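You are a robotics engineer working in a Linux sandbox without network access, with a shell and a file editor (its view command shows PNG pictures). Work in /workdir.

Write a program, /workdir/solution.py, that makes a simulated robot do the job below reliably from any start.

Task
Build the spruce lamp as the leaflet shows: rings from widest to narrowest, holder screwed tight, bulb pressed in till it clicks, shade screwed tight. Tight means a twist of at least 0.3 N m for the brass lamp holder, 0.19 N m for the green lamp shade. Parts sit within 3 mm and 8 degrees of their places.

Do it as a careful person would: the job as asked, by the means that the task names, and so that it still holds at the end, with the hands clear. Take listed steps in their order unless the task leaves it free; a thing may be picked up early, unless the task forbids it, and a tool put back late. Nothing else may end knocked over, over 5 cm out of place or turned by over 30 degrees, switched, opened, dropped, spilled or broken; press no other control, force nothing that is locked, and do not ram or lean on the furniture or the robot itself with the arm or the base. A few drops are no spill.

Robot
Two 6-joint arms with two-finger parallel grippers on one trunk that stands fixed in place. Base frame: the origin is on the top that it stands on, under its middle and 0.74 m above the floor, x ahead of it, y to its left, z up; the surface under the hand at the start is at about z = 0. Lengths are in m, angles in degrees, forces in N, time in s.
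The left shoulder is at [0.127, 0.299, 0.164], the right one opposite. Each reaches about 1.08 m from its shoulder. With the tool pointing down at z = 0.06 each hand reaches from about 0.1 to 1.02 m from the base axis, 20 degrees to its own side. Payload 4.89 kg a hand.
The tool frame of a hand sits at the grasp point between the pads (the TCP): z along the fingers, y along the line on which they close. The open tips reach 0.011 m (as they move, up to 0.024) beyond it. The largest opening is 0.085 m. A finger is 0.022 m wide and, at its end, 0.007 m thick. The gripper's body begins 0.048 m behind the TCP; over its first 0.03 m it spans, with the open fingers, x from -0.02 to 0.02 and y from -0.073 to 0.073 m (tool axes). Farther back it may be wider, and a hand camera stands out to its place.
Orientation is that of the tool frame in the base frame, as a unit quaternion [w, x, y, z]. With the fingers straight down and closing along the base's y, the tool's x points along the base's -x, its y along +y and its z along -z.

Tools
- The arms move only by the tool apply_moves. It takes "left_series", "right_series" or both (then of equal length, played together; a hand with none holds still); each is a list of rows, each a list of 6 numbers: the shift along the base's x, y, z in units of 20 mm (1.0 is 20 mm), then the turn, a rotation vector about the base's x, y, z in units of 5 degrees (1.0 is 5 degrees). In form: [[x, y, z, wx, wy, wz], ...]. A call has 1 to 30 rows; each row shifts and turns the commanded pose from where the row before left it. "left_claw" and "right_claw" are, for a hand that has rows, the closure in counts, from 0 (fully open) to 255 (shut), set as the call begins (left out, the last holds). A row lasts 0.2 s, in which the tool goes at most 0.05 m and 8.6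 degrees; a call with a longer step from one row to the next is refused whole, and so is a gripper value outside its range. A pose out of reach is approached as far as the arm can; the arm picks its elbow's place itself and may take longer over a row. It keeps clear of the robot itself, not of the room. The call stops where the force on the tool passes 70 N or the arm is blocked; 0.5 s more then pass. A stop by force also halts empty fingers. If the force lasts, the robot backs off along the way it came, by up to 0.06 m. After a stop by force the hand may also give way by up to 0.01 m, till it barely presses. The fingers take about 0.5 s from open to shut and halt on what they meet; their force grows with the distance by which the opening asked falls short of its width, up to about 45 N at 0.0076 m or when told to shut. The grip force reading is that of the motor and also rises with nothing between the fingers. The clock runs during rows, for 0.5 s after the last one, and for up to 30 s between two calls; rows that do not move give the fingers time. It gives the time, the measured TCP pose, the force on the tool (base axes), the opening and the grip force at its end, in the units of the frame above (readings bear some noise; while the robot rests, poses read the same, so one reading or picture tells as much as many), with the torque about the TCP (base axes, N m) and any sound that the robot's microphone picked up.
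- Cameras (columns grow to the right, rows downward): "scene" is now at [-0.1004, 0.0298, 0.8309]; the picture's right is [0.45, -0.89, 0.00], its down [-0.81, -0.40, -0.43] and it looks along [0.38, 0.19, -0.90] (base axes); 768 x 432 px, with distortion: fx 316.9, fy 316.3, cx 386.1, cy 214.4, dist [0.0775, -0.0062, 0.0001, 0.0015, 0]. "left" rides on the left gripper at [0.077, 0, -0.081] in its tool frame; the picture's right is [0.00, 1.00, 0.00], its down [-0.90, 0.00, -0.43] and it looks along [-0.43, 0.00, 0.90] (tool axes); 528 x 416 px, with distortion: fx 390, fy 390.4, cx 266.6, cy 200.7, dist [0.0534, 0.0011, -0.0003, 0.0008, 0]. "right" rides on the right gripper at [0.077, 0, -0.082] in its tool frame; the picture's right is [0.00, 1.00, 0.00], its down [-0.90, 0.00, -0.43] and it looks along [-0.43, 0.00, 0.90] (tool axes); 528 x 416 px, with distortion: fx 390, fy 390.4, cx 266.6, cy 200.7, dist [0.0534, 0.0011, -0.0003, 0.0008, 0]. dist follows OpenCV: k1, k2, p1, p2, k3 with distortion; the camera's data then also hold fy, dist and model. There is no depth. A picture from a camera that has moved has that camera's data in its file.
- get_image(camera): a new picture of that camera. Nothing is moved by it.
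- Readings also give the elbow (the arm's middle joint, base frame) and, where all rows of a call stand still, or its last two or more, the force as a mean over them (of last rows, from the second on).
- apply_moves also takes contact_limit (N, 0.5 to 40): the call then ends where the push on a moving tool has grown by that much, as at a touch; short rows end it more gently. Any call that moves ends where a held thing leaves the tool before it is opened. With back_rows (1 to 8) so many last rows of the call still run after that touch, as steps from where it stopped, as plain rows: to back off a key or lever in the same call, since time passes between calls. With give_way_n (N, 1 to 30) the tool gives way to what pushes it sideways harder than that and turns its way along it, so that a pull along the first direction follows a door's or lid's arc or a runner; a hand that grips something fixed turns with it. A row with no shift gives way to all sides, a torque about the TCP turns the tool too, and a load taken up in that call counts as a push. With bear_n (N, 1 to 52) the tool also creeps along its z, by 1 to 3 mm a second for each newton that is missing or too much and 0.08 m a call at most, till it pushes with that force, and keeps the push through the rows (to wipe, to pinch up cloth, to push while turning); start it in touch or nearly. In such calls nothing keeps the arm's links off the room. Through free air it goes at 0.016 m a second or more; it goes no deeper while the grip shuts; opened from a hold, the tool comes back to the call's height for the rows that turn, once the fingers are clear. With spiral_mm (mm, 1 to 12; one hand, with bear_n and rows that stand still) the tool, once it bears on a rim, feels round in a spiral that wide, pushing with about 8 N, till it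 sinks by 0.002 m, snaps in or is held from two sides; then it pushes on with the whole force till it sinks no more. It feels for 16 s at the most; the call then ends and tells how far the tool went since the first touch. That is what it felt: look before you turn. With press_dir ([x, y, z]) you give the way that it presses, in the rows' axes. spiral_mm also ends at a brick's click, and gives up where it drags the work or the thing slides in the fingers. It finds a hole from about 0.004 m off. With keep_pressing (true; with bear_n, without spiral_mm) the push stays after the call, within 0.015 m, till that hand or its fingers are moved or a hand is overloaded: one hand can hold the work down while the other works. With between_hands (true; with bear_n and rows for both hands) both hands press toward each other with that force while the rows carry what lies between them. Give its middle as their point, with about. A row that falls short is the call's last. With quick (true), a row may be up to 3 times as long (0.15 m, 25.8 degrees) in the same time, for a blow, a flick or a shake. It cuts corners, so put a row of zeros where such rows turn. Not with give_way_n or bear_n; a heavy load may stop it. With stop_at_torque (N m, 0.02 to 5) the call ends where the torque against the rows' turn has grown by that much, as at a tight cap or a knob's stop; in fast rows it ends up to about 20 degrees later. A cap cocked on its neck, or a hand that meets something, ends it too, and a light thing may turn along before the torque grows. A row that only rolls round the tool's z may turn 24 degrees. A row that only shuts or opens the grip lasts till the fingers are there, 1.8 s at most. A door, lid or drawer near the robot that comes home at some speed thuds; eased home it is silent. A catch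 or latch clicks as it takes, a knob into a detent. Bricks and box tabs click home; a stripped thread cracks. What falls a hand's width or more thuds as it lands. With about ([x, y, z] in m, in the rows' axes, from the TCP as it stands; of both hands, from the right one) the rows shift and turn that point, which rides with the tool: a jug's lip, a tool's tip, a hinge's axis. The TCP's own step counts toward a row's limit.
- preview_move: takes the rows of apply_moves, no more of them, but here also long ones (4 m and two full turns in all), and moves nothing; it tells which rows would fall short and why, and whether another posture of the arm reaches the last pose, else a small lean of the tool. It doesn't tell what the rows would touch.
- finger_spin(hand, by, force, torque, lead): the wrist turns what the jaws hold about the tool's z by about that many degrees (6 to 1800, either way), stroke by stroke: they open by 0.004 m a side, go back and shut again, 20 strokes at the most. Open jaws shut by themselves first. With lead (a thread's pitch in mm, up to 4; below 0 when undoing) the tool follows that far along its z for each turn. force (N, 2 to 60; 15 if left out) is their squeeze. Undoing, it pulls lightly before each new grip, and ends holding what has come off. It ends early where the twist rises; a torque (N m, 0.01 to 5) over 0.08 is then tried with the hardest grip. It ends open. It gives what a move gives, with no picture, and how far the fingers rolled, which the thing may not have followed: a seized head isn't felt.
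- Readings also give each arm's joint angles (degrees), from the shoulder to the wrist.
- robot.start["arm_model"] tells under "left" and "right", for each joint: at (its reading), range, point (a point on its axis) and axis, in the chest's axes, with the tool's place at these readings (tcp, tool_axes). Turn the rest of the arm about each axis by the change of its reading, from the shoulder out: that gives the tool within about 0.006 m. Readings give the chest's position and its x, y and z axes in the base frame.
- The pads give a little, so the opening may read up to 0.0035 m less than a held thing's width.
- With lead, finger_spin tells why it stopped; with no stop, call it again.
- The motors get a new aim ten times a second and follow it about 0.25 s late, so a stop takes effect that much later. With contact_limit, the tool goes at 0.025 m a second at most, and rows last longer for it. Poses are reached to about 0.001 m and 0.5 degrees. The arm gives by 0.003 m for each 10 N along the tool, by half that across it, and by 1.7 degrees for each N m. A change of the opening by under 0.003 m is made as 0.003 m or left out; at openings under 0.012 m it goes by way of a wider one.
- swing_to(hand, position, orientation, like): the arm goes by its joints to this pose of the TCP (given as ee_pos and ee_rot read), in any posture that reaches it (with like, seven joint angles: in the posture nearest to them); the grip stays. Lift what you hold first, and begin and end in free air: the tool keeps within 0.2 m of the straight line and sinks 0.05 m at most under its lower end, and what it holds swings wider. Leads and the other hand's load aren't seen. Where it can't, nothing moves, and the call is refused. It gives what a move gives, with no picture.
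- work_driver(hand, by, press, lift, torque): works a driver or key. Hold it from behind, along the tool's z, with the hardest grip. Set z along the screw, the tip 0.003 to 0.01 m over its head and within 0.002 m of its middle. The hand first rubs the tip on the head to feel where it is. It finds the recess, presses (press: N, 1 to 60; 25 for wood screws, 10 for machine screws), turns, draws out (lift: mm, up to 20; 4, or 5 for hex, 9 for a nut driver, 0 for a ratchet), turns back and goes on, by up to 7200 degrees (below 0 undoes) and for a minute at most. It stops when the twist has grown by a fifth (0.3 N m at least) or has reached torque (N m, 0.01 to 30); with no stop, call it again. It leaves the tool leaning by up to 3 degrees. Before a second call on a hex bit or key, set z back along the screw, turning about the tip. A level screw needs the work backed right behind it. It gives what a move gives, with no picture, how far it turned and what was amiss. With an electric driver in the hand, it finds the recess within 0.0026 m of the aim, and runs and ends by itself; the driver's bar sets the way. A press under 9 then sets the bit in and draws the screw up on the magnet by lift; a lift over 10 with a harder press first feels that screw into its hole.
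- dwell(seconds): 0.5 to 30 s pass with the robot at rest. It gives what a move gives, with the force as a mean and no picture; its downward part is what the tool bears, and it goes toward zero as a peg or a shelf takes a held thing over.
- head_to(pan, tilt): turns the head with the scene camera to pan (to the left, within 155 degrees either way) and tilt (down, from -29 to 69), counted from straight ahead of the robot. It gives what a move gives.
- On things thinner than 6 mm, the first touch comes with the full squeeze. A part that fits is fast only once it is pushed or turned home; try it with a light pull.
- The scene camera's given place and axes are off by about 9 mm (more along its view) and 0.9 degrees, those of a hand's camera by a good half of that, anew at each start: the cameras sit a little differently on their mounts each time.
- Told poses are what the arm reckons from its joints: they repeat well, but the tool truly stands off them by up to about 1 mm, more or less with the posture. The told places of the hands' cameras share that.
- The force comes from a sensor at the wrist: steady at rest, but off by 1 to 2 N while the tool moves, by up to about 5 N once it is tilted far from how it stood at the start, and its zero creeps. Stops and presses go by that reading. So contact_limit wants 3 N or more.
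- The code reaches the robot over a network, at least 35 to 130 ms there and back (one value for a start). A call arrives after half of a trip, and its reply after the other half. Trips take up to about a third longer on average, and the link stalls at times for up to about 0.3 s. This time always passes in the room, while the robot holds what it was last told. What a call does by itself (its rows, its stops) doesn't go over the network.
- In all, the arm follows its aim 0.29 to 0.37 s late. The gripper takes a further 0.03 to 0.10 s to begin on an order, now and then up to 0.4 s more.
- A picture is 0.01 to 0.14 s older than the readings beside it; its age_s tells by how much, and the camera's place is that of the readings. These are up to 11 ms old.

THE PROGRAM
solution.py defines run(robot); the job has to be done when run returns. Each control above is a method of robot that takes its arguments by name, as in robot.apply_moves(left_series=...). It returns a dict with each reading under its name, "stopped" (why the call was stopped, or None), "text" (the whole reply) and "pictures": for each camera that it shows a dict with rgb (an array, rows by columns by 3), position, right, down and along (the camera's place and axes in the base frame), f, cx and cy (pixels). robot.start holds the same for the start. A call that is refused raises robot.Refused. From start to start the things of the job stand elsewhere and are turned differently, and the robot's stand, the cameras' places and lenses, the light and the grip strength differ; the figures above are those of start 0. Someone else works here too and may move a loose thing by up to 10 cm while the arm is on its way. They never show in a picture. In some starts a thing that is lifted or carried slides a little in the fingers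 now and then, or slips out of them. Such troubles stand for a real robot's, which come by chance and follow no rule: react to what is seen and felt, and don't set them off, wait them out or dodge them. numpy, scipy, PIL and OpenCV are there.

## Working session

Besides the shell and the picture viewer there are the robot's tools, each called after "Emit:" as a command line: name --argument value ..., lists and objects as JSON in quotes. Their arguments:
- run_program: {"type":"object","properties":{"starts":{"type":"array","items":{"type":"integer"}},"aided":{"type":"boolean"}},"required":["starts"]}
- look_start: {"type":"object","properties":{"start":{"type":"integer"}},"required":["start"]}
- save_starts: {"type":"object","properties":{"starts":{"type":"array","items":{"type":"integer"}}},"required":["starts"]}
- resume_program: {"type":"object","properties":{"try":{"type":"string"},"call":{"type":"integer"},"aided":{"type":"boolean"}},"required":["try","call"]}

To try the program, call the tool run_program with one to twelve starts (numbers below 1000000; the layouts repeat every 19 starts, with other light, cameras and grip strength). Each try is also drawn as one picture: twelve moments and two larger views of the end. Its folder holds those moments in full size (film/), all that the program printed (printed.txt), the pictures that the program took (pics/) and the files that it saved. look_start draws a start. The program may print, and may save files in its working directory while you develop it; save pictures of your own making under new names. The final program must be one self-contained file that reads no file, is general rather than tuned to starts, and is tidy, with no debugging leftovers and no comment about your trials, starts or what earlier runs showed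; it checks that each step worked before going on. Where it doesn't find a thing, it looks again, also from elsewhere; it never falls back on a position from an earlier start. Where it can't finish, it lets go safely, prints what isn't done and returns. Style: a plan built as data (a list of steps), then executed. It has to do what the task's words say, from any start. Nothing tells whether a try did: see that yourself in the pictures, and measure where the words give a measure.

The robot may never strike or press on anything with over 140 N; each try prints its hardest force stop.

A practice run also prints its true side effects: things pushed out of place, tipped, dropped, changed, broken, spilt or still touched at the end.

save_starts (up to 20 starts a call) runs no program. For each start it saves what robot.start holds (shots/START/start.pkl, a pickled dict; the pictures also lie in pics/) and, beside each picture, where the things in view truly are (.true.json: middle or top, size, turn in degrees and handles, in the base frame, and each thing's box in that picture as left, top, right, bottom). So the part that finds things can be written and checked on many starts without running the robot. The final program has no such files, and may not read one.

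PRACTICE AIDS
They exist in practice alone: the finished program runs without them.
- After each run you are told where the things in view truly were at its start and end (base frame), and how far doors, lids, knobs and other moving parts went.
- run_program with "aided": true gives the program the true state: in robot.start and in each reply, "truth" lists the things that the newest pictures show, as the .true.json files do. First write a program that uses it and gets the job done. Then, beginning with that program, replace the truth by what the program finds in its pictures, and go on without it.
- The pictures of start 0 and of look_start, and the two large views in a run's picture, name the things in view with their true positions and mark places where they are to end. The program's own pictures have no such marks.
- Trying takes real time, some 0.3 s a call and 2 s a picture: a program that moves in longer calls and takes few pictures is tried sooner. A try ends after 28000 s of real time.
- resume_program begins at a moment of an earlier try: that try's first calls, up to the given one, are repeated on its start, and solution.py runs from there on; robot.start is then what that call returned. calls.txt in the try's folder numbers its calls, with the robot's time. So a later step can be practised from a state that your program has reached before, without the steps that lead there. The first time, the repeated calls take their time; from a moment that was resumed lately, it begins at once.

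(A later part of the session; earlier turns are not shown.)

```bash
cd /workdir && cat src/g_cell.py src/h_planning.py
```

```text
# ----------------------------------------------------------------------------- the bench

TABLE = Box(pose(-Z), (3, 3, 1))
UNSEEN_ROOM = Box(pose([0, 0, 0]), (3, 3, 0.27))
SURVEY_HEIGHT = 0.32
NEAR_TOUR = [(0.27, -0.02, 180), (0.06, -0.03, 180), (-0.13, -0.03, 180), (-0.12, -0.04, -90),
             (-0.28, -0.02, 0), (-0.09, -0.03, 0), (0.1, -0.02, 0), (0.1, -0.02, -90)]
WIDE_TOUR = [(0.3, -0.08, -90), (0.42, -0.08, -45), (0.32, 0.04, 0), (0.34, 0.14, 90), (0.16, 0.1, 90),
             (0.0, 0.04, 90), (-0.2, 0.02, 90), (-0.26, -0.06, 135), (-0.28, -0.14, 180), (-0.3, -0.14, -90)]


class Cell:
    """The robot and what it has seen of the bench."""

    def __init__(self, robot):
        self.robot, self.readings = robot, robot.start
        self.arms = {hand: Arm(self, hand) for hand in SIDE}
        self.resting_balls = {hand: np.vstack(arm_balls(hand, arm.joints)) for hand, arm in self.arms.items()}
        self.board = self.foot = self.leaflet = self.post = None
        self.loose, self.built, self.failed_grasps = {}, [], []
        self.sounds, self.tours = "", 0

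    def on_post(self, height):
        return np.r_[self.post, height]

    def lamp_top(self):
        return max([POST_TOP] + [kind.seat + kind.shape.half for kind in self.built])

    def lamp(self):
        """The post and the parts on it; nothing till the post is found."""
        if self.post is None:
            return []
        parts = [Cylinder(self.on_post(kind.seat), Z, kind.shape.radius, kind.shape.half) for kind in self.built]
        return [Cylinder(self.on_post(0), Z, 0.005, POST_TOP), *parts]

    def fixtures(self):
        """The table, the board, the leaflet, the foot in its jig and the lamp as far as it is built."""
        board = Box(shifted(self.board, -BOARD_TOP * Z), (*np.divide(BOARD_SIZE, 2), BOARD_TOP))
        foot = Box(shifted(self.foot, -FOOT_TOP * Z), (0.046, 0.046, FOOT_TOP))
        jig = [Box(foot.place @ pose([u, v, 0]), (0.015, 0.015, JIG_TOP)) for u in (-0.04, 0.04) for v in (-0.04, 0.04)]
        return [TABLE, board, self.leaflet, foot, *jig, *self.lamp()]

    def leaflet_balls(self):
        """Rows of balls just behind the leaflet's face, which hide what it hides."""
        if self.leaflet is None:
            return []
        u, v, w = np.subtract(self.leaflet.half, 0.025)
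        return [carried(self.leaflet.place, ball_chain([-u, y, w], [u, y, w], 0.025)) for y in np.linspace(-v, v, 10)]

    def solids(self, without=None):
        """All that the hands keep off; what lies farther from the board than is searched counts as cluttered."""
        if self.post is None:
            return [UNSEEN_ROOM]
        beyond = [Box(self.board @ pose([u, v, 0]), (1, 1, 0.11))
                  for u, v in ((1.6, 0), (-1.6, 0), (0, 1.45), (0, -1.45))]
        return self.fixtures() + beyond + [thing.solid for shape, thing in self.loose.items() if shape is not without]

    def use(self, hand):
        """Parks the other arm and returns this one."""
        self.arms[OTHER[hand]].move_to_posture(PARKED[OTHER[hand]])
        self.resting_balls = {name: np.vstack(arm_balls(name, PARKED[name])) for name in SIDE}
        return self.arms[hand]

    def tour(self, stops):
        """Pictures of the left hand's camera from about these places over the board; no two tours are alike."""
        arm, views = self.use("left"), []
        arm.ready_fingers(FULL_OPENING)
        aside = 0.025 * (self.tours > 0) * heading(137 * self.tours)
        self.tours += 1
        for u, v, yaw in stops:
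            poses = arm.route(self.board @ pose(aside + [u, v, SURVEY_HEIGHT - BOARD_TOP], pointing_down(yaw)))
            if poses:
                arm.go(*poses)
                views.append(arm.look())
        if len(views) < 4:
            raise Setback("the hand camera cannot get over the board")
        return views

    def sight_board(self):
        """Roughly where the board lies, as the scene camera shows it past the arms."""
        body = [balls for hand, arm in self.arms.items() for balls in arm_balls(hand, arm.joints)] + [MAST_BALLS]
        scene = View(self.robot.get_image(camera="scene")["pictures"]["scene"], blockers=np.vstack(body))
        scene.develop(np.eye(4), white_balance([scene]))
        in_reach = Box(pose([0.35, 0, BOARD_TOP]), (0.7, 0.9, 1))
        return find_rectangle([scene], in_reach, MAT_SIZE, ("green", "wood"), 0.004)

    def map_bench(self):
        """Finds the board, the foot with its post and the leaflet, and calibrates the left hand's camera on the way."""
        try:
            self.board = self.sight_board()
        except Setback:
            self.use("left").move_to_posture(PARKED["left"])
            self.board = self.sight_board()
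        arm, views = self.arms["left"], self.tour(NEAR_TOUR)
        gains = white_balance(views)
        fault, features = calibrate([view.develop(np.eye(4), gains) for view in views])
        arm.camera_fault, arm.camera_gains = fault, gains
        views = [view.develop(fault, gains) for view in views]
        self.board = find_rectangle(views, Box(self.board, (0.38, 0.21, 1)), MAT_SIZE, ("green", "wood"), 0.0015)
        over_board = Box(shifted(self.board, (FOOT_TOP - BOARD_TOP) * Z), (*np.divide(MAT_SIZE, 2), 1))
        self.foot = find_rectangle(views, over_board, FOOT_SIZE, ("wood", "green"), 0.0015)
        self.leaflet, self.post = find_leaflet(views, features, self.board), self.foot[:2, 3]
        if self.sight_lamp(views_of_point(views, self.on_post(POST_TOP)), 0.003) < GOOD_SCORE:
            self.post = None
            raise Setback("the post is not seen on the foot")
        return views

    def find_loose(self, views, margin=0.0):
        """Finds the parts that are not on the lamp yet."""
        lamp = Cylinder(self.on_post(0), Z, 0.012, 0.22)
        wanted = [kind.shape for kind in KIT if kind not in self.built] + [STAND]
        found = find_parts(views, self.board, self.fixtures() + [lamp], wanted, margin)
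        self.loose = {shape: thing for shape, thing in found.items() if lamp.distance(thing.centre) > 0}

    def survey(self, wide=False):
        """Looks over the board again, or over the board and the table around it."""
        self.find_loose(self.tour(NEAR_TOUR + WIDE_TOUR * wide), 0.25 * wide)

    def sight_lamp(self, views, doubt):
        """Measures anew where the lamp's axis is, from the post's end or the holder; returns how well they fit."""
        shape, height = (HOLDER.shape, HOLDER.seat) if HOLDER in self.built else (POST_END, POST_TOP - POST_END.half)
        top = fit(Sighting(shape, self.on_post(height), Z), views, shift=(doubt, doubt, 0.0005), tilt=0.01)
        if top.score > GOOD_SCORE:
            self.post = top.centre[:2]
        return top.score


# ----------------------------------------------------------------------------- choosing grasps

PAD_HALF_WIDTH, PAD_LENGTH = 0.011, 0.034
RELEASE_MARGIN = 0.014
STANDOFF = 0.08
AWKWARD = 4.5


@dataclass
class Grip:
    """A part in the fingers: its kind, where it is in the tool frame, and the width at which it is held."""

    kind: Kind
    thing: Sighting
    width: float

    def tool_pose(self, centre, yaw, tilt=0):
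        """The tool's pose that puts the part's middle at a point, with its axis this far from upright."""
        axes = pointing_down(yaw)
        axis = axes @ self.thing.axis
        axes = turn(np.cross(axis, Z) + 1e-9 * Y, angle_between(axis, Z) - tilt) @ axes
        return pose(centre - axes @ self.thing.centre, axes)


@dataclass
class Goal:
    """Where a part is lowered: its middle goes from `entry` straight down to between two heights."""

    entry: np.ndarray
    lowest: float
    highest: float
    tilt: float = 0.0


@dataclass
class Grasp:
    """A way to take a part: with which hand, the tool's pose, the opening on the way in, and the grip it gives."""

    hand: str
    place: np.ndarray
    opening: float
    grip: Grip


def backed_off(T, distance):
    return shifted(T, -distance * T[:3, 2])


def leeway(T):
    """Poses round a grasp that take the finger tips wherever closing and opening again can take them."""
    return [shifted(T, T[:3, :3] @ [0, side * 0.006, 0.008]) for side in (-1, 1)] + [T]


def goal_on_lamp(cell, kind):
    entry = cell.on_post(cell.lamp_top() + kind.shape.half + 0.006)
    if kind in RINGS:
        return Goal(entry, kind.seat + 0.0015, max(kind.seat + 0.004, POST_TOP - 0.016))
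    if kind is BULB:
        return Goal(entry, kind.seat + 0.001, kind.seat + 0.005)
    return Goal(entry, kind.seat + 0.003, kind.seat + 0.008)


def goals_on_board(cell, kind):
    """Free places in good reach of the left hand, for the part as near upright as will do; the bulb is laid flat."""
    spots = plane_grid(cell.board, 0.48, 0.16, 0.02).reshape(-1, 3)
    others = cell.solids(without=kind.shape)[2:]
    room = np.minimum(np.min([solid.distance(spots) for solid in others], axis=0), 0.09)
    reach = np.linalg.norm((spots - SHOULDER["left"])[:, :2], axis=1)
    merit = np.where((reach > 0.25) & (room > kind.shape.radius + 0.015), room - 0.1 * np.abs(reach - 0.36), -1)
    chosen = []
    while merit.max() > -1 and len(chosen) < 4:
        chosen.append(spots[merit.argmax()])
        merit[np.linalg.norm(spots - chosen[-1], axis=1) < 0.07] = -1
    for tilt in {BULB: (90,), SHADE: (0, 25, 90)}.get(kind, (0, 25, 45, 55, 90)):
        rest = BOARD_TOP + (kind.shape.corners @ [np.sin(np.radians(tilt)), -np.cos(np.radians(tilt))]).max()
        for spot in chosen:
            yield Goal(np.r_[spot[:2], rest + 0.03], rest, rest + 0.004, tilt)


def ways_down(arm, grip, goal, margin=0.001):
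    """Headings of the hand with which a part can be lowered to a goal, each with the height at which it is let go."""
    solids = arm.cell.solids(without=grip.kind.shape)
    balls = np.vstack([hand_balls(grip.width), hand_balls(grip.width + RELEASE_MARGIN)])
    heights = np.arange(goal.lowest, goal.highest + 0.001, 0.002)
    entries = [(yaw, grip.tool_pose(goal.entry, yaw, goal.tilt)) for yaw in range(0, 360, 15)]
    postures = [(joints_for(arm.hand, T), yaw, T) for yaw, T in entries]
    postures = [entry for entry in postures if entry[0] is not None and abs(entry[0][5]) < 150]
    for joints, yaw, T in sorted(postures, key=lambda entry: np.abs(entry[0] - arm.joints).sum()
                                 + 3 * abs(entry[0][4] - 90) + 0.5 * abs(entry[0][5])):
        ends = [shifted(T, (height - goal.entry[2]) * Z) for height in heights]
        free = np.flatnonzero(clearance(np.array([carried(end, balls) for end in ends]), solids) > margin)
        if free.size and all(arm.fits(joints_for(arm.hand, place), balls, solids, margin, FINGER_ROOM) for place in
                             (T, shifted(T, 0.03 * Z), ends[free[0]], backed_off(ends[free[0]], 0.06))):
            yield yaw, heights[free[0]]


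def grasp_directions(kind, thing):
    """Tool axes that suit a part, each with a cost, the width held and the line along which the pads touch.

    A bulb that lies against something may also be taken by its collar, by its tip or from end to end.
    """
    def along(low, high):
        return thing.centre + np.linspace(low, high, 17)[:, None] * thing.axis

    level = unit(np.cross(thing.axis, Z) + 1e-9 * X)
    bands = [(0, kind.band)] + [(AWKWARD, (-0.014, -0.008)), (AWKWARD, (0.009, 0.015))] * (kind is BULB)
    for around in range(0, 360, 15):
        across = turn(thing.axis, around) @ level
        for pitch in range(-130, 131, 10):
            z = turn(across, pitch) @ -thing.axis
            for extra, band in bands:
                cost = extra or 0.5 * (pitch != 0) + abs(pitch) / 60 + 0.5 * (pitch < -25)
                yield np.c_[np.cross(across, z), across, z], cost, kind.width, along(*band)
        for skew in (0, 15, -15, 30, -30) * (kind is BULB):
            y = turn(across, skew) @ thing.axis
            width = np.ptp(thing.rims[:, :3] @ y)
            end = thing.centre + np.linspace(-0.004, 0.004, 17)[:, None] * across
            for y in (y, -y):
                yield np.c_[np.cross(y, across), y, across], AWKWARD + 0.5 + abs(skew) / 30, width, end


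def place_fingers(axes, width, line, thing, solids):
    """The best depth, sideways offset and opening for one direction of the tool: (cost, pose, opening) or None."""
    tip = tip_reach(width)
    spots = np.array([[x, 0, tip - bite] for bite in (0.003, 0.005, 0.007, 0.01, 0.014)
                      for x in (0, 0.003, -0.003, 0.006, -0.006)])
    origins = line.mean(0) - spots @ axes.T
    touch = (line - origins[:, None]) @ axes
    covered = ((np.abs(touch[..., 0]) < PAD_HALF_WIDTH - 0.0015) & (touch[..., 2] < tip - 0.001)
               & (touch[..., 2] > tip - PAD_LENGTH)).mean(1)
    costs = 2 * np.maximum(0.75 - covered, 0) + 40 * np.abs(spots[:, 0]) + 0.1 * ramp(tip - spots[:, 2], 0.01, 0)

    def gaps(balls, others, lift=0.0):
        return clearance(carried(pose(lift * Z, axes), balls) + np.c_[origins, 0 * costs][:, None], others)

    closed, best = gaps(hand_balls(width), solids), None
    for spare, extra in ((0.016, 0), (0.01, 0.3), (0.006, 0.7)):
        balls = hand_balls(width + spare)
        swept = np.vstack([balls] + [balls[::3] - [0, 0, back, 0] for back in (0.012, 0.03, 0.055)])
        total = costs + extra + 0.8 * ramp(gaps(balls, solids, 0.006), 0.008, 0.002)
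        total[np.minimum(closed, gaps(swept, solids + [thing.solid])) < 0.002] = np.inf
        k = total.argmin()
        if total[k] < (best[0] if best else np.inf):
            best = total[k], pose(origins[k], axes), width + spare
        if best and best[0] < costs.min() + 0.3:
            break
    return best


def grasps(cell, hand, kind):
    """The grasps that a hand can make of a loose part, the best first."""
    arm, thing = cell.arms[hand], cell.loose[kind.shape]
    solids = cell.solids(without=kind.shape)
    near = [solid for solid in solids if solid.distance(thing.centre) < 0.2]
    queue = []
    for axes, cost, width, line in grasp_directions(kind, thing):
        lean = angle_between(axes[:, 2], -Z)
        joints = joints_for(hand, pose(thing.centre, axes)) if lean < 66 else None
        if joints is not None:
            tried = sum(angle_between(axes[:, 0], other[:3, 0]) < 25 for other in cell.failed_grasps)
            queue.append((cost + (lean / 40) ** 2 + tried + abs(joints[5]) / 1000, len(queue), axes, width, line, None))
    heapq.heapify(queue)
    while queue:
        cost, number, axes, width, line, placed = heapq.heappop(queue)
        if placed:
            place, opening = placed
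            yield cost, Grasp(hand, place, opening, Grip(kind, thing.moved(np.linalg.inv(place)), width))
            continue
        balls = hand_balls(width + 0.016)
        if arm.fits(joints_for(hand, backed_off(pose(thing.centre, axes), STANDOFF)), balls, solids, 0.003):
            best = place_fingers(axes, width, line, thing, near)
            if best and all(arm.fits(joints_for(hand, T), balls, [TABLE], -1) for T in
                            (best[1], backed_off(best[1], STANDOFF), shifted(best[1], 0.06 * Z))):
                heapq.heappush(queue, (cost + best[0], number, axes, width, line, best[1:]))


def serves(cell, grasp, goal):
    return any(ways_down(cell.arms[grasp.hand], grasp.grip, goal, 0.0025))


def grasps_for_mounting(cell, kind):
    """The grasps from which the left hand can put a part on the lamp."""
    good = (grasp for cost, grasp in islice(grasps(cell, "left", kind), 40) if cost < AWKWARD)
    return (grasp for grasp in good if serves(cell, grasp, goal_on_lamp(cell, kind)))


def grasps_for_moving(cell, kind):
    """The grasps with which either hand can bring a part into a better place or turn it over."""
    ranked = sorted([(cost + 1.5 * (hand == "right"), grasp) for hand in SIDE
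                     for cost, grasp in islice(grasps(cell, hand, kind), 40)], key=lambda entry: entry[0])
    untried = {number: grasp for number, (_, grasp) in enumerate(ranked)}
    for goal in goals_on_board(cell, kind):
        for number in list(untried):
            if serves(cell, untried[number], goal):
                yield untried.pop(number)
```

```bash
cd /workdir && cat dev/armat.py dev/cells.py dev/hooks.py; ls runs | tail -30; cat build.sh
```

```text
from cells import *
def arm_at(c,e):
    a=c.arms['left']; T=e['tool']; q=joints_for('left',T); c.readings=dict(c.readings)
    c.readings.update({'left_ee_pos':T[:3,3],'left_ee_rot':np.roll(Rotation.from_matrix(T[:3,:3]).as_quat(),1),'left_joint angles':np.insert(q,2,0),'left_gripper_width':e['opening']}); a.aim=a.pose; a.reaches=lambda *x:True
    if e['held']: k=NAME[e['held'][0]]; a.held=Grip(k,Sighting(k.shape,*e['held'][1:]),k.width)
    return a
if __name__=='__main__':
  for run,i in (('023_start3',54),('023_start3',65),('023_start21',46),('023_start26',46),('023_start19',73),('023_start24',64),('019_start7',107)):
    E=pkl(run); c=cell_of(E[i]); a=arm_at(c,E[i]); g=goal_on_lamp(c,a.held.kind); W=list(ways_down(a,a.held,g)); s=''
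    for yaw,h in W:
        axes=a.held.tool_pose(g.entry,yaw)[:3,:3]; s+=f' {yaw}:'
        for d in (0.13,0.16,0.2,0.25):
            T=pose(c.on_post(0.158)-axes@(np.array([0.077,0,-0.08])+d*turn(Y,-13)@Z),axes); q=joints_for('left',T)
            s+='j' if q is None else 'f' if not a.fits(q,a.balls,c.solids(),0.012) else 'r' if not a.route(T) else '+'
    print(run,i,s,'used',joints_for('left',E[i+1]['tool']), 'post err',(c.post-E[i+1]['truth']['the holder']['centre'][:2])*1000)
from replay import *
class R: pass
def cell_of(e):
    r=R(); r.start=pickle.load(open('/workdir/shots/0/start.pkl','rb')); c=Cell(r)
    c.resting_balls={n:np.vstack(arm_balls(n,PARKED[n])) for n in SIDE}
    c.board,c.foot,c.leaflet,c.post=e['board'],e['foot'],Box(*e['leaflet']),e['post'][:2]
    c.loose={NAME[n].shape:Sighting(NAME[n].shape,*a) for n,a in e['loose'].items()}
    c.loose[STAND]=Sighting(STAND,apply(c.board,[-0.13,-0.06,0.004]),Z); c.built=[NAME[n] for n in e['built']]
    return c
def pkl(run): return pickle.load(open(f'/workdir/runs/{run}/views.pkl','rb'))
NAME.update({n[4:]:k for n,k in NAME.items() if n.startswith('the ')})


# ---- dev hooks
import sys, pickle, time, functools
_LOG = open('log.txt', 'w', buffering=1); _C = []; _VIEWS = []
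np.set_printoptions(suppress=True, precision=1, linewidth=200)
def _log(*a):
    print(f"{_C[0].readings.get('clock', 0):6.1f}", *a, file=_LOG)
_print = print
def print(*a, **k):
    _print(*a, **k)
    if 'file' not in k: _log('PRINT', *a)
_init = Cell.__init__
def _cinit(self, robot):
    _C.append(self); self.truth = {}; _init(self, robot)
    get = robot.get_image
    class Proxy:
        def __getattr__(s, n): return getattr(robot, n)
        def get_image(s, camera):
            r = get(camera=camera); self.now = {}
            for t in r.get('truth') or []:
                if 'size' in t:
                    n = t['name']; k = min(RINGS, key=lambda k: abs(k.width - t['size'][0])) if 'ring' in n else {'holder': HOLDER, 'bulb': BULB, 'shade': SHADE, 'foot': 'foot'}.get(n.split()[-1])
                    self.truth[k] = self.now[k] = t
            self.picture = r['pictures'][camera]
            return r
        def preview_move(s, **k):
            r = robot.preview_move(**k)
            if 'fall short' in r['text']: _log('PREVIEW', list(k)[0], len(list(k.values())[0]), r['text'][:150].replace('\n', ' '))
            return r
    self.robot = Proxy()
Cell.__init__ = _cinit
def _err(k, thing):
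    t = _C[0].truth.get(k)
    return f"tilt {angle_between(thing.axis, Z):.1f} score {thing.score:.2f}" + (f" err {(thing.centre - t['centre']) * 1000} true tilt {t['tilt']}" if t else f" at {thing.centre * 1000}")
_look = Arm.look
def _alook(self):
    v = _look(self); c = _C[0]; h = self.held
    _VIEWS.append(dict(by=sys._getframe(1).f_code.co_name, pic={k: a for k, a in c.picture.items() if k != 'rgb'}, tool=v.tool, opening=v.opening, blockers=v.blockers, fault=self.camera_fault, gains=self.camera_gains,
                       post=c.post, built=[k.name for k in c.built], held=h and (h.kind.name, h.thing.centre, h.thing.axis), truth={getattr(k, 'name', k): t for k, t in c.now.items()},
                       board=c.board, foot=c.foot, leaflet=c.leaflet and (c.leaflet.place, c.leaflet.half), loose={k.name: (c.loose[k.shape].centre, c.loose[k.shape].axis) for k in KIT if k.shape in c.loose}, clock=c.readings.get('clock')))
    pickle.dump(_VIEWS, open('views.pkl', 'wb')); v.number = len(_VIEWS) - 1
    return v
Arm.look = _alook
def _after(owner, name, report):
    f = getattr(owner, name) if owner else globals()[name]
    @functools.wraps(f)
    def g(*a, **k):
        r = f(*a, **k); s = report(r, *a, **k)
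        if s: _log(name, s)
        return r
    setattr(owner, name, g) if owner else globals().__setitem__(name, g)
def _short(c, k):
    th, t = c.loose.get(k.shape), c.truth.get(k); n = k.name.split()[-1]
    if th is None: return f"{n} MISSING {t and (t['centre'], t['tilt'])}"
    tilt = angle_between(th.axis, Z)
    return f"{n} {th.score:.2f}" + (f" e{np.linalg.norm(th.centre - t['centre']) * 1000:.1f}" + (f" t{tilt:.0f}/{t['tilt']}" if max(tilt, t['tilt']) > 3 else '') if t else '')
def _post(c): return f"post {(c.post - c.truth['foot']['centre'][:2]) * 1000 if 'foot' in c.truth else c.post * 1000}"
_after(Cell, 'find_loose', lambda r, c, *a: f"#{len(_VIEWS) - 1} fault {c.arms['left'].camera_fault[:3, 3] * 1000} " + ' | '.join(_short(c, k) for k in KIT if k not in c.built))
_after(Cell, 'sight_lamp', lambda r, c, *a: f"#{len(_VIEWS) - 1} {r:.2f} {_post(c)}")
_after(None, 'measure_grip', lambda r, arm, v: f"#{v.number} {arm.held.kind.name} in hand {arm.held.thing.centre * 1000} {np.degrees(arm.held.thing.axis[:2])} " + _err(arm.held.kind, arm.held.thing.moved(v.tool)))
_after(None, 'stack_top', lambda r, v, p: f"#{v.number} {r:.4f}")
_after(None, 'sight_on_lamp', lambda r, c, k, v: f"#{v.number} {k.name} " + (f"z {r.centre[2]:.4f} " + _err(k, r) if r else 'NONE'))
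def _grasp(g, *a): return f"{g.hand} {g.grip.kind.name} lean {angle_between(g.place[:3, 2], -Z):.0f} in hand {g.grip.thing.centre * 1000} {np.degrees(g.grip.thing.axis[:2])} spare {(g.opening - g.grip.width) * 1000:.0f}" if g else 'none'
_after(None, 'approach', _grasp)
_after(None, 'set_down', lambda r, arm: f"p {arm.pose[:3, 3] * 1000} lean {angle_between(arm.pose[:3, 2], -Z):.0f}")
_after(None, 'roll_clear', lambda r, *a: str(r))
_TZ = []
_after(None, 'turn_stroke', lambda r, arm, *a: (f"{r} roll {arm.joints[5]:.0f} z {arm.pose[2, 3]:.4f} " + ' '.join(_TZ), _TZ.clear())[0])
_after(None, 'lower_onto_lamp', lambda r, arm: f"z {apply(arm.pose, arm.held.thing.centre)[2]:.4f} F {arm.reading('force')}")
def _sent(r, arm, rows, **k):
    h = arm.cell.readings.get('heard'); by = sys._getframe(3).f_code.co_name
    if by in ('turn_stroke', 'twist_on_hand') and not h:
        return _TZ.append(('.' if by[1] == 'w' else f"[{arm.joints[5]:.0f}]" if k else '') + f"{arm.reading('ft_torque')[2] * 100:.0f}")
    if r or h or 'spiral_mm' in k or 'bear_n' in k or (255 in k.values() and arm.pose[2, 3] < 0.12):
        return f"{by} {list(k)} {str(r or '')[:60]} {h or ''} p {arm.pose[:3, 3] * 1000} roll {arm.joints[5]:.0f} F {arm.reading('force')} Tz {arm.reading('ft_torque')[2]} w {arm.opening}" + (' | ' + ' '.join(l for l in arm.cell.readings['text'].split('\n') if len(l) > 70) if 'spiral_mm' in k else '')
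_after(Arm, 'send', _sent)
_PF = []
_after(Arm, 'send', lambda r, arm, *a, **k: _PF.append(f"{arm.reading('force')[2]:.0f}") if sys._getframe(2).f_code.co_name == 'press_till_click' else None)
_after(None, 'press_till_click', lambda r, arm: (f"{clicked(arm.cell)} " + ' '.join(_PF), _PF.clear())[0])
_after(None, 'is_socketed', lambda r, arm: f"#{len(_VIEWS) - 1} {r}")
023_start25
023_start26
023_start27
023_start28
023_start29
023_start3
024_start3
024_start30
024_start31
024_start32
024_start33
024_start34
024_start35
024_start36
024_start37
024_start40
024_start6
024_start9
030_start107
030_start140
030_start143
030_start160
030_start161
030_start167
030_start176
030_start181
030_start182
030_start186
030_start189
030_start195
#!/bin/sh
cat /workdir/src/*.py > /workdir/solution.py
[ "$1" = dev ] && cat /workdir/dev/hooks.py >> /workdir/solution.py
python /workdir/dev/lint.py; python -c "import ast;ast.parse(open('/workdir/solution.py').read())"; wc -l /workdir/solution.py
```

```bash
cd /workdir && cat runs/030_start181/log.txt | cut -c1-220 | head -40; cat runs/030_start181/calls.txt | tail -20 | cut -c1-200; ls runs/030_start181
```

```text
  28.0 sight_lamp #7 0.71 post [ 0.2 -0.2]
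  28.0 find_loose #7 fault [ 3.8  2.9 -3.8] 1 0.71 e0.7 t18/17 | 2 0.72 e0.9 | 3 0.70 e0.3 | 4 0.72 e0.8 t24/23 | 5 0.65 e0.9 t87/90 | 6 0.70 e0.1 | holder 0.68 e0.1 | bulb 0.75 e0.8 t90/90 | shade 0.62 e0.5
  39.9 approach left ring 1 lean 11 in hand [-0.   0.  12.3] [ 9.9 -0. ] spare 16
  45.8 send set_opening ['left_claw']   p [329.2 442.6  29. ] roll -66 F [-0.4  0.6  0.1] Tz 0.0 w 0.0575
  47.5 measure_grip #9 ring 1 in hand [-0.  -0.1 12.3] [ 9.5 -0.3] tilt 17.8 score 0.64 err [0.1 0.7 0.1] true tilt 18
  50.0 sight_lamp #10 0.91 post [0.7 0.5]
  50.0 measure_grip #10 ring 1 in hand [-0.2  0.1 12.7] [ 8.7 -0.4] tilt 0.8 score 0.60 err [0.3 0.3 0.7] true tilt 0
  51.6 measure_grip #11 ring 1 in hand [-0.2  0.1 12.9] [ 8.8 -0.2] tilt 0.2 score 0.63 err [ 0.6 -0.1  0.1] true tilt 1
  58.7 lower_onto_lamp z 0.0839 F [-1.1  0.2 -1.5]
  63.0 stack_top #12 0.0510
  66.2 approach left ring 2 lean 10 in hand [-3.  -0.  15.6] [ 9.9 -0. ] spare 16
  72.2 send set_opening ['left_claw']   p [196.6 209.9  36.8] roll -1 F [ 0.  -0.3 -0.7] Tz 0.0 w 0.0517
  73.9 measure_grip #14 ring 2 in hand [-3.7  0.2 15.2] [9.5 0.2] tilt 0.4 score 0.68 err [0.8 0.5 0.8] true tilt 0
  77.3 sight_lamp #15 0.83 post [0.7 0.4]
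  77.3 measure_grip #15 ring 2 in hand [-3.8  0.2 15.5] [ 9.3 -0.2] tilt 0.5 score 0.64 err [0.8 0.5 1. ] true tilt 0
  79.0 measure_grip #16 ring 2 in hand [-4.   0.2 15.7] [ 9.6 -0. ] tilt 0.2 score 0.56 err [ 0.1 -0.   1.2] true tilt 1
  86.3 lower_onto_lamp z 0.0817 F [-1.1  0.1  0. ]
  90.8 stack_top #17 0.0655
  95.3 approach left ring 3 lean 0 in hand [ 0.   0.  16.8] [0. 0.] spare 16
 101.2 send set_opening ['left_claw']   p [594.3 372.5  37.5] roll -4 F [-0.3 -0.1  1. ] Tz 0.0 w 0.0456
 102.9 measure_grip #19 ring 3 in hand [ 0.3  0.3 17. ] [-0.6  0.2] tilt 0.5 score 0.75 err [ 0.7  0.8 -0.1] true tilt 0
 105.6 sight_lamp #20 0.82 post [0.3 0.3]
 105.6 measure_grip #20 ring 3 in hand [ 0.2  0.2 17.1] [-0.7  0.1] tilt 0.3 score 0.74 err [0.2 0.7 0.8] true tilt 0
 107.1 measure_grip #21 ring 3 in hand [ 0.4  0.1 16.8] [-0.5  0.6] tilt 0.5 score 0.76 err [0.3 0.1 0.2] true tilt 0
 114.7 lower_onto_lamp z 0.0813 F [-0.2  0.6 -0.3]
 119.0 stack_top #22 0.0835
 124.1 approach left ring 4 lean 24 in hand [ 0.   0.  17.7] [0. 0.] spare 16
 129.7 send set_opening ['left_claw']   p [618.  468.4  31.8] roll -1 F [-0.6  1.1 -1.5] Tz 0.05 w 0.0392
 131.3 measure_grip #24 ring 4 in hand [-0.2  0.4 18.3] [0.1 0.5] tilt 23.6 score 0.70 err [ 0.4  0.5 -0.4] true tilt 23
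 134.3 sight_lamp #25 0.78 post [0.3 0.2]
 134.3 measure_grip #25 ring 4 in hand [-0.1  0.2 17.7] [0.4 0.7] tilt 0.2 score 0.62 err [0.1 0.  0.3] true tilt 1
 135.8 measure_grip #26 ring 4 in hand [-0.   0.  17.7] [0.4 1. ] tilt 0.4 score 0.79 err [ 0.1  0.6 -0.1] true tilt 1
 142.8 lower_onto_lamp z 0.0912 F [-0.2  0.5 -0.7]
 147.1 stack_top #27 0.0985
 147.1 approach none
 169.0 approach right ring 5 lean 30 in hand [-3.   0.  20.4] [57.3 -0. ] spare 10
 174.7 send set_opening ['right_claw']   p [174.2 313.8  35.3] roll 114 F [ 0.1 -1.3  0.4] Tz -0.11 w 0.0323
 187.3 set_down p [190.  210.   63.2] lean 65
 187.3 PRINT put ring 5 on the post: the right hand has no free way to [ 0.6 -0.4  0.5]
 188.8 send follow ['contact_limit'] the pose is out of reach  p [195.3 219.   69.1] roll 2 F [-2.6 -2.2 -1.1] Tz 0.05 w 0.0472
114 153.3 s preview_move
115 159.9 s apply_moves
116 161.6 s apply_moves
117 162.9 s apply_moves
118 163.1 s preview_move
119 169.0 s apply_moves
120 173.0 s apply_moves
121 174.7 s apply_moves
122 176.4 s apply_moves
123 176.6 s preview_move
124 181.3 s apply_moves
125 184.3 s apply_moves
126 185.4 s apply_moves
127 187.3 s apply_moves
128 188.8 s apply_moves
129 189.6 s apply_moves
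130 190.5 s apply_moves
131 191.4 s apply_moves
132 192.3 s apply_moves
133 193.2 s apply_moves
calls.txt
film
film.png
log.txt
pics
printed.txt
solution.py
views.pkl
```

```bash
cd /workdir && cat src/c_camera.py src/d_parts.py
```

```text
# ----------------------------------------------------------------------------- pictures

WOOD_TINT = np.array([0.285, 0, -0.25])


def ramp(x, zero, one):
    return np.clip((x - zero) / (one - zero), 0, 1)


def sample(image, pixels):
    """Values of an image at a two-dimensional array of pixels."""
    return cv2.remap(image, pixels.astype(np.float32), None, cv2.INTER_LINEAR, borderMode=cv2.BORDER_REPLICATE)


def white_balance(views):
    """Channel gains that give the wooden table in front of the robot its known tint."""
    grid = plane_grid(pose([0.33, 0, 0]), 0.66, 1.1, 0.006)
    colours = np.vstack([sample(cv2.blur(view.rgb, (5, 5)), view.project(grid))[view.sees(grid)] for view in views])
    logs = np.log(colours[(colours[:, 1] > 70) & (colours.max(1) < 245)] + 4.0)
    tints, usual = logs - logs[:, 1:2], WOOD_TINT
    for width in (0.18, 0.08):
        wood = np.abs(tints - usual).max(1) < width
        usual = np.median(tints[wood], 0) if wood.sum() > 100 else usual
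    return np.exp(WOOD_TINT - usual)


def true_colours(rgb, gains):
    """A picture with its colours balanced. Burnt-out channels are raised to match white or, if only red is, wood."""
    image, burnt = rgb * gains.astype(np.float32), ramp(rgb.astype(np.float32), 240, 252)
    image += burnt * (image.max(-1, keepdims=True) - image)
    r, g, b = np.moveaxis(image, -1, 0)
    like_wood = g * np.minimum(g / (b + 1), np.exp(WOOD_TINT[0]))
    r += burnt[..., 0] * (1 - burnt[..., 1]) * np.maximum(like_wood - r, 0)
    return image


def paler_than_mat(g, b, green):
    """Where a picture shows the shade: green that is lighter or yellower than the mat, or lies inside a light rim."""
    yellowness = cv2.GaussianBlur((g - b) / (g + 26), (0, 0), 1.3)
    mat = green > 0.9
    usual, level = (np.median(yellowness[mat]), np.median(g[mat])) if mat.mean() > 0.15 else (0.048, 90)
    yellower = ramp(yellowness - np.clip(usual, 0.038, 0.056), 0.008, 0.024) * ramp(g / level, 0.7, 0.95)
    ridge = ramp(g / cv2.morphologyEx(g, cv2.MORPH_OPEN, np.ones((13, 13))), 1.15, 1.35)
    pale = np.maximum(ridge * np.maximum(green, ramp(g, 170, 200)),
                      green * np.maximum(yellower, ramp(g / level, 1.25, 1.5)))
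    return np.maximum(pale, ndimage.binary_erosion(ndimage.binary_fill_holes(pale > 0.5))).astype(np.float32)


class View:
    """A picture with its camera. `tool` is the hand's pose and `blockers` are balls that may hide things."""

    def __init__(self, picture, tool=None, opening=None, blockers=np.zeros((0, 4))):
        axes = np.array([picture["right"], picture["down"], picture["along"]]).T
        self.told = self.place = pose(picture["position"], Rotation.from_matrix(axes).as_matrix())
        self.rgb = np.asarray(picture["rgb"])
        self.focal = np.array([picture["f"], picture.get("fy", picture["f"])])
        self.middle = np.array([picture["cx"], picture["cy"]])
        self.lens = np.array(picture.get("dist", np.zeros(5)), float)
        self.tool, self.opening, self.blockers = tool, opening, blockers
        self.free_range = self.range_to_blockers()
        self.colours = self.shading = None

    def develop(self, fault, gains):
        """Corrects the camera's pose and colours, and works out the maps that the finders use."""
        self.place = self.told @ fault
        image = true_colours(self.rgb, gains)
        self.shading = np.sqrt(cv2.GaussianBlur(image, (0, 0), 0.7) + 10)
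        r, g, b = np.moveaxis(cv2.GaussianBlur(image, (0, 0), 0.9) + 4, -1, 0)
        red, blue = np.log(r / g), np.log(b / g)
        glare = ramp(g, 170, 235)
        yellow = ramp(blue + 0.9 * red - 0.08 * glare, -0.1, -0.24) * ramp(red, -0.02, 0.06) * ramp(g, 15, 30)
        warm = ramp(red - blue + 0.16 * glare, 0.28, 0.44)
        green = ramp(g - r, 3, 10) * ramp(blue, 0.15, 0.05)
        white = (1 - warm) * ramp(red, -0.1, -0.04) * ramp(g, 45, 70)
        disc = cv2.getStructuringElement(cv2.MORPH_ELLIPSE, (5, 5))
        white, yellow = [cv2.morphologyEx(mask, cv2.MORPH_OPEN, disc) for mask in (white, yellow)]
        self.colours = dict(white=white, yellow=yellow, wood=warm * (1 - yellow), green=green,
                            pale=paler_than_mat(g, b, green) * (1 - white) * (1 - warm),
                            bulb=cv2.morphologyEx(np.maximum(white, yellow), cv2.MORPH_CLOSE, disc),
                            black=ramp(g, 85, 65) * (1 - green) * (1 - warm))
        return self

    def range_to_blockers(self):
        """For each pixel, how far its ray goes before it meets a blocker or a finger."""
        height, width = self.rgb.shape[:2]
        coarse = np.mgrid[2:height:4, 2:width:4][::-1]
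        rays = self.bearings(coarse.reshape(2, -1).T) @ self.place[:3, :3].T
        offsets = self.blockers[:, :3] - self.eye
        along = rays @ offsets.T
        room = self.blockers[:, 3] ** 2 - (offsets ** 2).sum(1) + along ** 2
        ranges = np.where((room > 0) & (along > 0), along - np.sqrt(np.abs(room)), 9).min(1, initial=9)
        ranges = cv2.resize(ranges.reshape(coarse.shape[1:]).astype(np.float32), (width, height),
                            interpolation=cv2.INTER_NEAREST)
        if self.tool is not None:
            tip = tip_reach(self.opening)
            for side in (-1, 1):
                corners = [[x, side * (self.opening / 2 + y), tip + z] for x in (-0.0125, 0.0125)
                           for y, z in ((-0.001, 0.001), (0.009, 0.001), (0.022, -0.02), (0.024, -0.05), (0, -0.05))]
                hull = cv2.convexHull(self.project(apply(self.tool, corners)).round().astype(np.int32))
                cv2.fillConvexPoly(ranges, hull, 0)
        return ranges

    @property
    def eye(self):
        return self.place[:3, 3]

    def project(self, points):
        """Pixels of points; those behind the camera or far off its axis land far outside the picture."""
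        local = (np.asarray(points) - self.eye) @ self.place[:3, :3]
        depth = np.maximum(local[..., 2], 0.25 * np.hypot(local[..., 0], local[..., 1]) + 1e-9)
        x, y = local[..., 0] / depth, local[..., 1] / depth
        k1, k2, p1, p2 = self.lens[:4]
        r2 = np.minimum(x * x + y * y, 3)
        bend = 1 + k1 * r2 + k2 * r2 * r2
        bent = np.stack([x * bend + 2 * p1 * x * y + p2 * (r2 + 2 * x * x),
                         y * bend + 2 * p2 * x * y + p1 * (r2 + 2 * y * y)], -1)
        return bent * self.focal + self.middle

    def bearings(self, pixels):
        """Unit rays through pixels, in the camera's axes."""
        flat = ((np.asarray(pixels, float) - self.middle) / self.focal).reshape(-1, 1, 2)
        flat = cv2.undistortPoints(flat, np.eye(3), self.lens).reshape(-1, 2)
        return unit(np.c_[flat, np.ones(len(flat))])

    def sees(self, points, pixels=None, held=False):
        """Which points lie inside the picture with nothing known in front; of a held thing, those off the pads."""
        pixels = self.project(points) if pixels is None else pixels
        limit = np.array(self.rgb.shape[1::-1]) - 3
        inside = np.all((pixels >= 2) & (pixels <= limit), axis=-1)
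        if held:
            return inside & (np.abs((points - self.tool[:3, 3]) @ self.tool[:3, 1]) < self.opening / 2 - 0.001)
        cells = np.clip(pixels, 0, limit).astype(int)
        return inside & (np.linalg.norm(points - self.eye, axis=-1) < self.free_range[cells[..., 1], cells[..., 0]])


def plane_grid(frame, length, width, step):
    """Points that cover a rectangle in the x-y plane of a frame."""
    u, v = np.meshgrid(np.arange(-length / 2, length / 2, step), np.arange(-width / 2, width / 2, step))
    return apply(frame, np.stack([u, v, np.zeros_like(u)], -1))


def colour_votes(views, grid, colours, least_views=1):
    """For each colour, the share of the views that show it at each point of a grid."""
    votes, count = np.zeros((len(colours), *grid.shape[:2])), np.zeros(grid.shape[:2])
    for view in views:
        pixels = view.project(grid)
        seen = view.sees(grid, pixels)
        count += seen
        votes += [sample(view.colours[colour], pixels) * seen for colour in colours]
    return votes / np.maximum(count, least_views)


def feature_matches(views):
    """Rows of (view, other view, bearing, other bearing, on wood) for features that two views share."""
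    detector = cv2.SIFT_create(1500, contrastThreshold=0.006, edgeThreshold=15)
    found, rows = [], []
    for view in views:
        mask = cv2.erode(np.uint8(view.free_range > 1), np.ones((25, 25)))
        keys, marks = detector.detectAndCompute(cv2.cvtColor(view.rgb, cv2.COLOR_RGB2GRAY), mask)
        pixels = np.array([key.pt for key in keys] or [[0, 0]]) - 0.25
        wood = sample(cv2.blur(view.colours["wood"], (9, 9)), pixels[None])[0] > 0.7
        found.append((view.bearings(pixels), marks if len(keys) > 1 else None, wood))
    for i, (bearings, marks, wood) in enumerate(found):
        for j, (other_bearings, other_marks, _) in enumerate(found[:i]):
            if marks is not None and other_marks is not None:
                rows += [(i, j, *bearings[a.queryIdx], *other_bearings[a.trainIdx], wood[a.queryIdx])
                         for a, b in cv2.BFMatcher().knnMatch(marks, other_marks, k=2) if a.distance < 0.8 * b.distance]
    return np.array(rows).reshape(-1, 9)


def calibrate(views):
    """The error of a hand camera's told pose, from features in several views, and those features' places.

    Rays to a feature must meet, and rays to the table's grain must meet at the table's height.
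    """
    matches = feature_matches(views)
    told = np.array([view.told for view in views])
    first, second, wood = matches[:, 0].astype(int), matches[:, 1].astype(int), matches[:, 8] > 0

    def fault(x):
        return pose(x[:3] / 1000, Rotation.from_rotvec(x[3:], degrees=True).as_matrix())

    def misses(x):
        places = told @ fault(x)
        (a, da), (b, db) = [(places[k, :3, 3], np.einsum("nij,nj->ni", places[k, :3, :3], matches[:, c:c + 3]))
                            for k, c in ((first, 2), (second, 5))]
        normal = np.cross(da, db)
        square = (normal ** 2).sum(1) + 1e-9
        points = a + da * ((np.cross(b - a, db) * normal).sum(1) / square)[:, None]
        on_table = (a - da * a[:, 2:] / da[:, 2:]) - (b - db * b[:, 2:] / db[:, 2:])
        return 1000 * on_table[:, :2], 1000 * ((b - a) * normal).sum(1) / np.sqrt(square), points

    x = np.zeros(6)
    for gate, scale in ((40, 5), (8, 1.5), (2.5, 0.5)):
        on_table, apart, points = misses(x)
        grain = wood & (np.linalg.norm(on_table, axis=1) < gate) & (points[:, 2] < 0.02)
        free = ~wood & (np.abs(apart) < gate) & (np.abs(points[:, 2] - 0.14) < 0.16)

        def residuals(guess):
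            on_table, apart, _ = misses(guess)
            return np.r_[on_table[grain].ravel(), apart[free], guess * [0.06, 0.06, 0.06, 0.6, 0.6, 0.6]]

        x = least_squares(residuals, x, loss="cauchy", f_scale=scale).x
    if grain.sum() < 40:
        raise Setback("too little of the table's grain is seen to calibrate the hand camera")
    return fault(x), misses(x)[2][free]


# ----------------------------------------------------------------------------- the parts and their outlines


class Shape:
    """A turned part. `outline` is its half section in mm, as (radius, height, how plainly that edge shows).

    It runs anticlockwise from the lower inner corner; heights count from the part's middle.
    """

    CELL = 0.00025

    def __init__(self, colour, outline):
        self.colour = colour
        self.corners = np.array(outline, float)[:, :2] / 1000
        self.plainness = np.array(outline, float)[:, 2]
        self.radius, self.half = self.corners.max(0)
        size = (int(2 * self.half / self.CELL) + 17, int(self.radius / self.CELL) + 9)
        section = cv2.fillPoly(np.zeros(size, np.uint8), [self.cells(*self.corners.T).T.astype(np.int32)], 1)
        self.section = cv2.erode(section, np.ones((3, 3))) > 0
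        self.known_edges = {}

    def cells(self, radius, height):
        return np.round(np.array([radius, height + self.half + 8 * self.CELL]) / self.CELL).astype(int)

    def blocks(self, points, directions, steps):
        """Whether the material is met at these distances along rays from points."""
        way = points[:, None] + directions[:, None] * steps[:, None]
        columns, rows = self.cells(np.hypot(way[..., 0], way[..., 1]), way[..., 2])
        height, width = self.section.shape
        return self.section[np.clip(rows, 0, height - 1), np.clip(columns, 0, width - 1)].any(1)

    def edges(self, elevation, distance):
        """Points, tangents, weights and is-it-the-silhouette of the edges seen from an eye in the x-z plane."""
        key = (round(elevation / 3), round(np.log(distance) * 5))
        if key not in self.known_edges:
            self.known_edges[key] = self.trace(turn(Y, -3 * key[0])[:, 0] * np.exp(key[1] / 5))
        return self.known_edges[key]

    def trace(self, eye):
        points, tangents, weights = [], [], []
        for (r, h), (r1, h1), plain in zip(self.corners, np.roll(self.corners, -1, 0), self.plainness):
            if r > 0:
                around = np.linspace(0, 2 * np.pi, int(np.clip(2000 * r, 20, 55)), endpoint=False)
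                points += [np.c_[r * np.cos(around), r * np.sin(around), np.full(len(around), h)]]
                tangents += [np.c_[-np.sin(around), np.cos(around), 0 * around]]
                weights += [np.full(len(around), plain)]
            cosine = (r + (r1 - r) * (eye[2] - h) / (h1 - h)) / (eye[0] + 1e-9) if h1 > h else 1
            if abs(cosine) < 1:
                count = int(np.clip((h1 - h) / 0.002, 2, 14))
                for sine in np.array([-1, 1]) * np.sqrt(1 - cosine ** 2):
                    a, b = np.array([[r * cosine, r * sine, h], [r1 * cosine, r1 * sine, h1]])
                    points += [np.linspace(a, b, 2 * count + 1)[1::2]]
                    tangents += [np.tile(unit(b - a), (count, 1))]
                    weights += [np.zeros(count)]
        points, tangents, weights = np.vstack(points), np.vstack(tangents), np.concatenate(weights)
        rays = unit(eye - points)
        across = np.cross(tangents, rays)
        steps = np.arange(0.0006, 2 * np.hypot(self.radius, self.half), 0.0008)
        ahead, behind = [self.blocks(points + side * 0.0009 * unit(across), rays, np.r_[-steps, steps])
                         for side in (1, -1)]
        outer = ahead != behind
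        tangents[ahead] *= -1
        weights = np.where(outer, np.maximum(weights, 1), weights)
        keep = ~self.blocks(points, rays, steps) & (weights > 0) & (np.linalg.norm(across, axis=1) > 0.15)
        return points[keep], tangents[keep], weights[keep], outer[keep]


@dataclass(eq=False)
class Kind:
    """A part of the kit: its shape, the width and heights at which it is held, and its middle's height when built."""

    name: str
    shape: Shape
    width: float
    band: tuple
    seat: float


def ring_shape(diameter):
    r = 500 * diameter
    return Shape("white", [(5.2, -8, 2), (r, -8, 1), (r - 2.4, 0, 0), (r, 0, 0), (r - 2.4, 8, 0.7), (5.2, 8, 2)])


BOARD_SIZE, BOARD_TOP = (0.6, 0.26), 0.012
FOOT_SIZE, FOOT_TOP, JIG_TOP, POST_TOP = (0.09, 0.09), 0.034, 0.02, 0.144
RINGS = [Kind(f"ring {k + 1}", ring_shape(diameter), diameter, (-0.008, 0.008), FOOT_TOP + 0.008 + 0.016 * k)
         for k, diameter in enumerate((0.059, 0.0525, 0.046, 0.0395, 0.033, 0.0265))]
HOLDER = Kind("the holder", Shape("yellow", [
    (5, -14, 1), (14, -14, 0), (14, -11.8, 0), (19.7, -11.8, 0.5), (19.9, -0.7, 0.7), (14.2, -0.7, 0.3),
    (13.8, 14, 1.5), (5.9, 14, 1.5), (5.9, 4, 0), (0, 4, 0), (0, 0, 0), (5, 0, 0)]), 0.04, (-0.012, 0), 0.144)
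GLASS_OUTLINE = [(9, -4.7, 1), (9, 15.3, 0), (6.5, 18, 0), (2, 20.3, 0), (0, 21, 0)]
GLASS = Shape("yellow", [(0, -4.7, 0), *GLASS_OUTLINE])
BULB = Kind("the bulb", Shape("bulb", [
    (0, -21, 0), (4, -21, 1), (4, -13, 0), (9, -13, 1), *GLASS_OUTLINE]), 0.018, (-0.006, 0.016), 0.17)
SHADE = Kind("the shade", Shape("pale", [
    (15, -30, 0.5), (20.3, -30, 0.5), (28, -15.5, 0), (28, 30, 1.5), (25.2, 30, 1.5), (25.2, -14, 0), (18, -22, 0),
    (15, -22, 0)]), 0.056, (-0.006, 0.03), 0.174)
STAND = Shape("black", [(5, -4, 0), (12, -4, 0), (12, 4, 1), (5, 4, 0.5)])
POST_END = Shape("yellow", [(0, -6, 0), (5, -6, 0), (5, 5, 0), (4.3, 6, 1), (0, 6, 0)])


@dataclass
class Sighting:
    """Where a shape lies: its middle, the direction of its upper end, and how well the pictures agree (0 to 1)."""

    shape: Shape
    centre: np.ndarray
    axis: np.ndarray
    score: float = 0.0

    @property
    def solid(self):
        return Cylinder(self.centre, self.axis, self.shape.radius, self.shape.half)

    @property
    def rims(self):
        """Points on all its round edges, as balls without size."""
        circle = np.array([heading(angle) for angle in range(0, 360, 15)])
        points = np.vstack([r * circle + h * Z for r, h in self.shape.corners])
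        return np.c_[apply(pose(self.centre, frame_about(self.axis)), points), np.zeros(len(points))]

    def moved(self, T):
        return Sighting(self.shape, apply(T, self.centre), T[:3, :3] @ self.axis, self.score)


def edge_evidence(view, thing, reach, held):
    """Searches a picture across a thing's predicted edges, up to `reach` metres to either side.

    Returns the edge points, the direction in which each can be measured, how far off each was found,
    its weight, and the agreement of the whole outline; or None where too little of it is in view.
    """
    toward = view.eye - thing.centre
    distance = np.linalg.norm(toward)
    sideways = unit(np.cross(thing.axis, toward) + 1e-9 * frame_about(thing.axis)[:, 0])
    axes = np.c_[np.cross(sideways, thing.axis), sideways, thing.axis]
    points, tangents, weights, outer = thing.shape.edges(90 - angle_between(thing.axis, toward), distance)
    points = points @ axes.T + thing.centre
    across = unit(np.cross(tangents @ axes.T, view.eye - points))
    pixels, beside = view.project(np.array([points, points + 0.001 * across]))
    seen = view.sees(points, pixels, held)
    if seen.mean() < (0.3 if held else 0.45) or not (seen & outer).any():
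        return None
    points, across, pixels, weights, outer = [a[seen] for a in (points, across, pixels, weights, outer)]
    normal = beside[seen] - pixels
    per_metre = 1000 * np.linalg.norm(normal, axis=1)
    span = max(reach * per_metre.mean(), 2)
    stride = max(span / 12, 0.7)
    steps = stride * np.arange(-int(span / stride) - 2, int(span / stride) + 3)
    way = pixels[:, None] + steps[:, None] * unit(normal)[:, None]
    shading, colour = sample(view.shading, way), sample(view.colours[thing.shape.colour], way)
    change = (shading[:, 2:] - shading[:, :-2]) / 2
    tint = change - change.mean(-1, keepdims=True)
    strength = np.sqrt(change.mean(-1) ** 2 + 4 * (tint ** 2).sum(-1))
    fall = (colour[:, :-2] - colour[:, 2:]) / 2
    strength = np.where(outer[:, None], np.maximum(strength * (0.4 + np.clip(5 * fall, -0.3, 0.6)), 0), strength)
    best = (np.sqrt(strength) * np.exp(-0.5 * (steps[1:-1] / span) ** 2))[:, 1:-1].argmax(1) + 1
    before, peak, after = [strength[np.arange(len(best)), best + k] for k in (-1, 0, 1)]
    nudge = np.clip(0.5 * (after - before) / np.maximum(2 * peak - before - after, 1e-6), -1, 1)
    found = steps[1:-1][best] + stride * nudge
    clear = ramp(peak, 0.03, 0.2) * (peak >= np.maximum(before, after))
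    slack = np.maximum(0.0008 * per_metre, 1)
    agreement = np.average(clear / (1 + (found / slack) ** 2), weights=weights)
    aside = np.array([[-1], [1]]) * (1.5 + 0.001 * per_metre.mean())
    probes = pixels[outer, None] + aside * unit(normal)[outer, None]
    inside, outside = sample(view.colours[thing.shape.colour], probes).mean(0)
    return points, across, found / per_metre, weights * clear, per_metre.mean(), (agreement + inside - outside) / 2


def fit(thing, views, reaches=(0.004, 0.003, 0.002, 0.0015, 0.0015), shift=0.02, tilt=60.0, held=False):
    """Moves a thing till its edges lie on those in the views.

    `shift` (along the base's axes) and `tilt` say how far it may be off where it is believed to be.
    For a thing that lies flat, `tilt` may be a pair: about the vertical, and out of the level.
    """
    start, pivots = thing, frame_about(thing.axis).T[:2]
    prior = 1 / np.r_[np.broadcast_to(shift, 3), np.radians(np.broadcast_to(tilt, 2))] ** 2
    x = np.zeros(5)
    for reach in reaches:
        normal, right, scores = np.diag(prior), -prior * x, []
        for view in views:
            evidence = edge_evidence(view, thing, reach, held)
            if evidence is None:
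                continue
            points, across, off, weights, per_metre, score = evidence
            slopes = np.c_[across, np.cross(points - thing.centre, across) @ pivots.T]
            noise = np.hypot(0.7 / per_metre, 0.0003)
            weights = weights / (1 + (off / max(reach / 2, noise)) ** 2) * 20 / len(off) / noise ** 2
            normal, right = normal + slopes.T * weights @ slopes, right + slopes.T @ (weights * off)
            scores.append(score)
        if not scores:
            return Sighting(start.shape, start.centre, start.axis, 0.0)
        x = x + np.linalg.solve(normal, right)
        thing = Sighting(start.shape, start.centre + x[:3],
                         Rotation.from_rotvec(x[3:] @ pivots).apply(start.axis), float(np.mean(scores)))
    return thing
```

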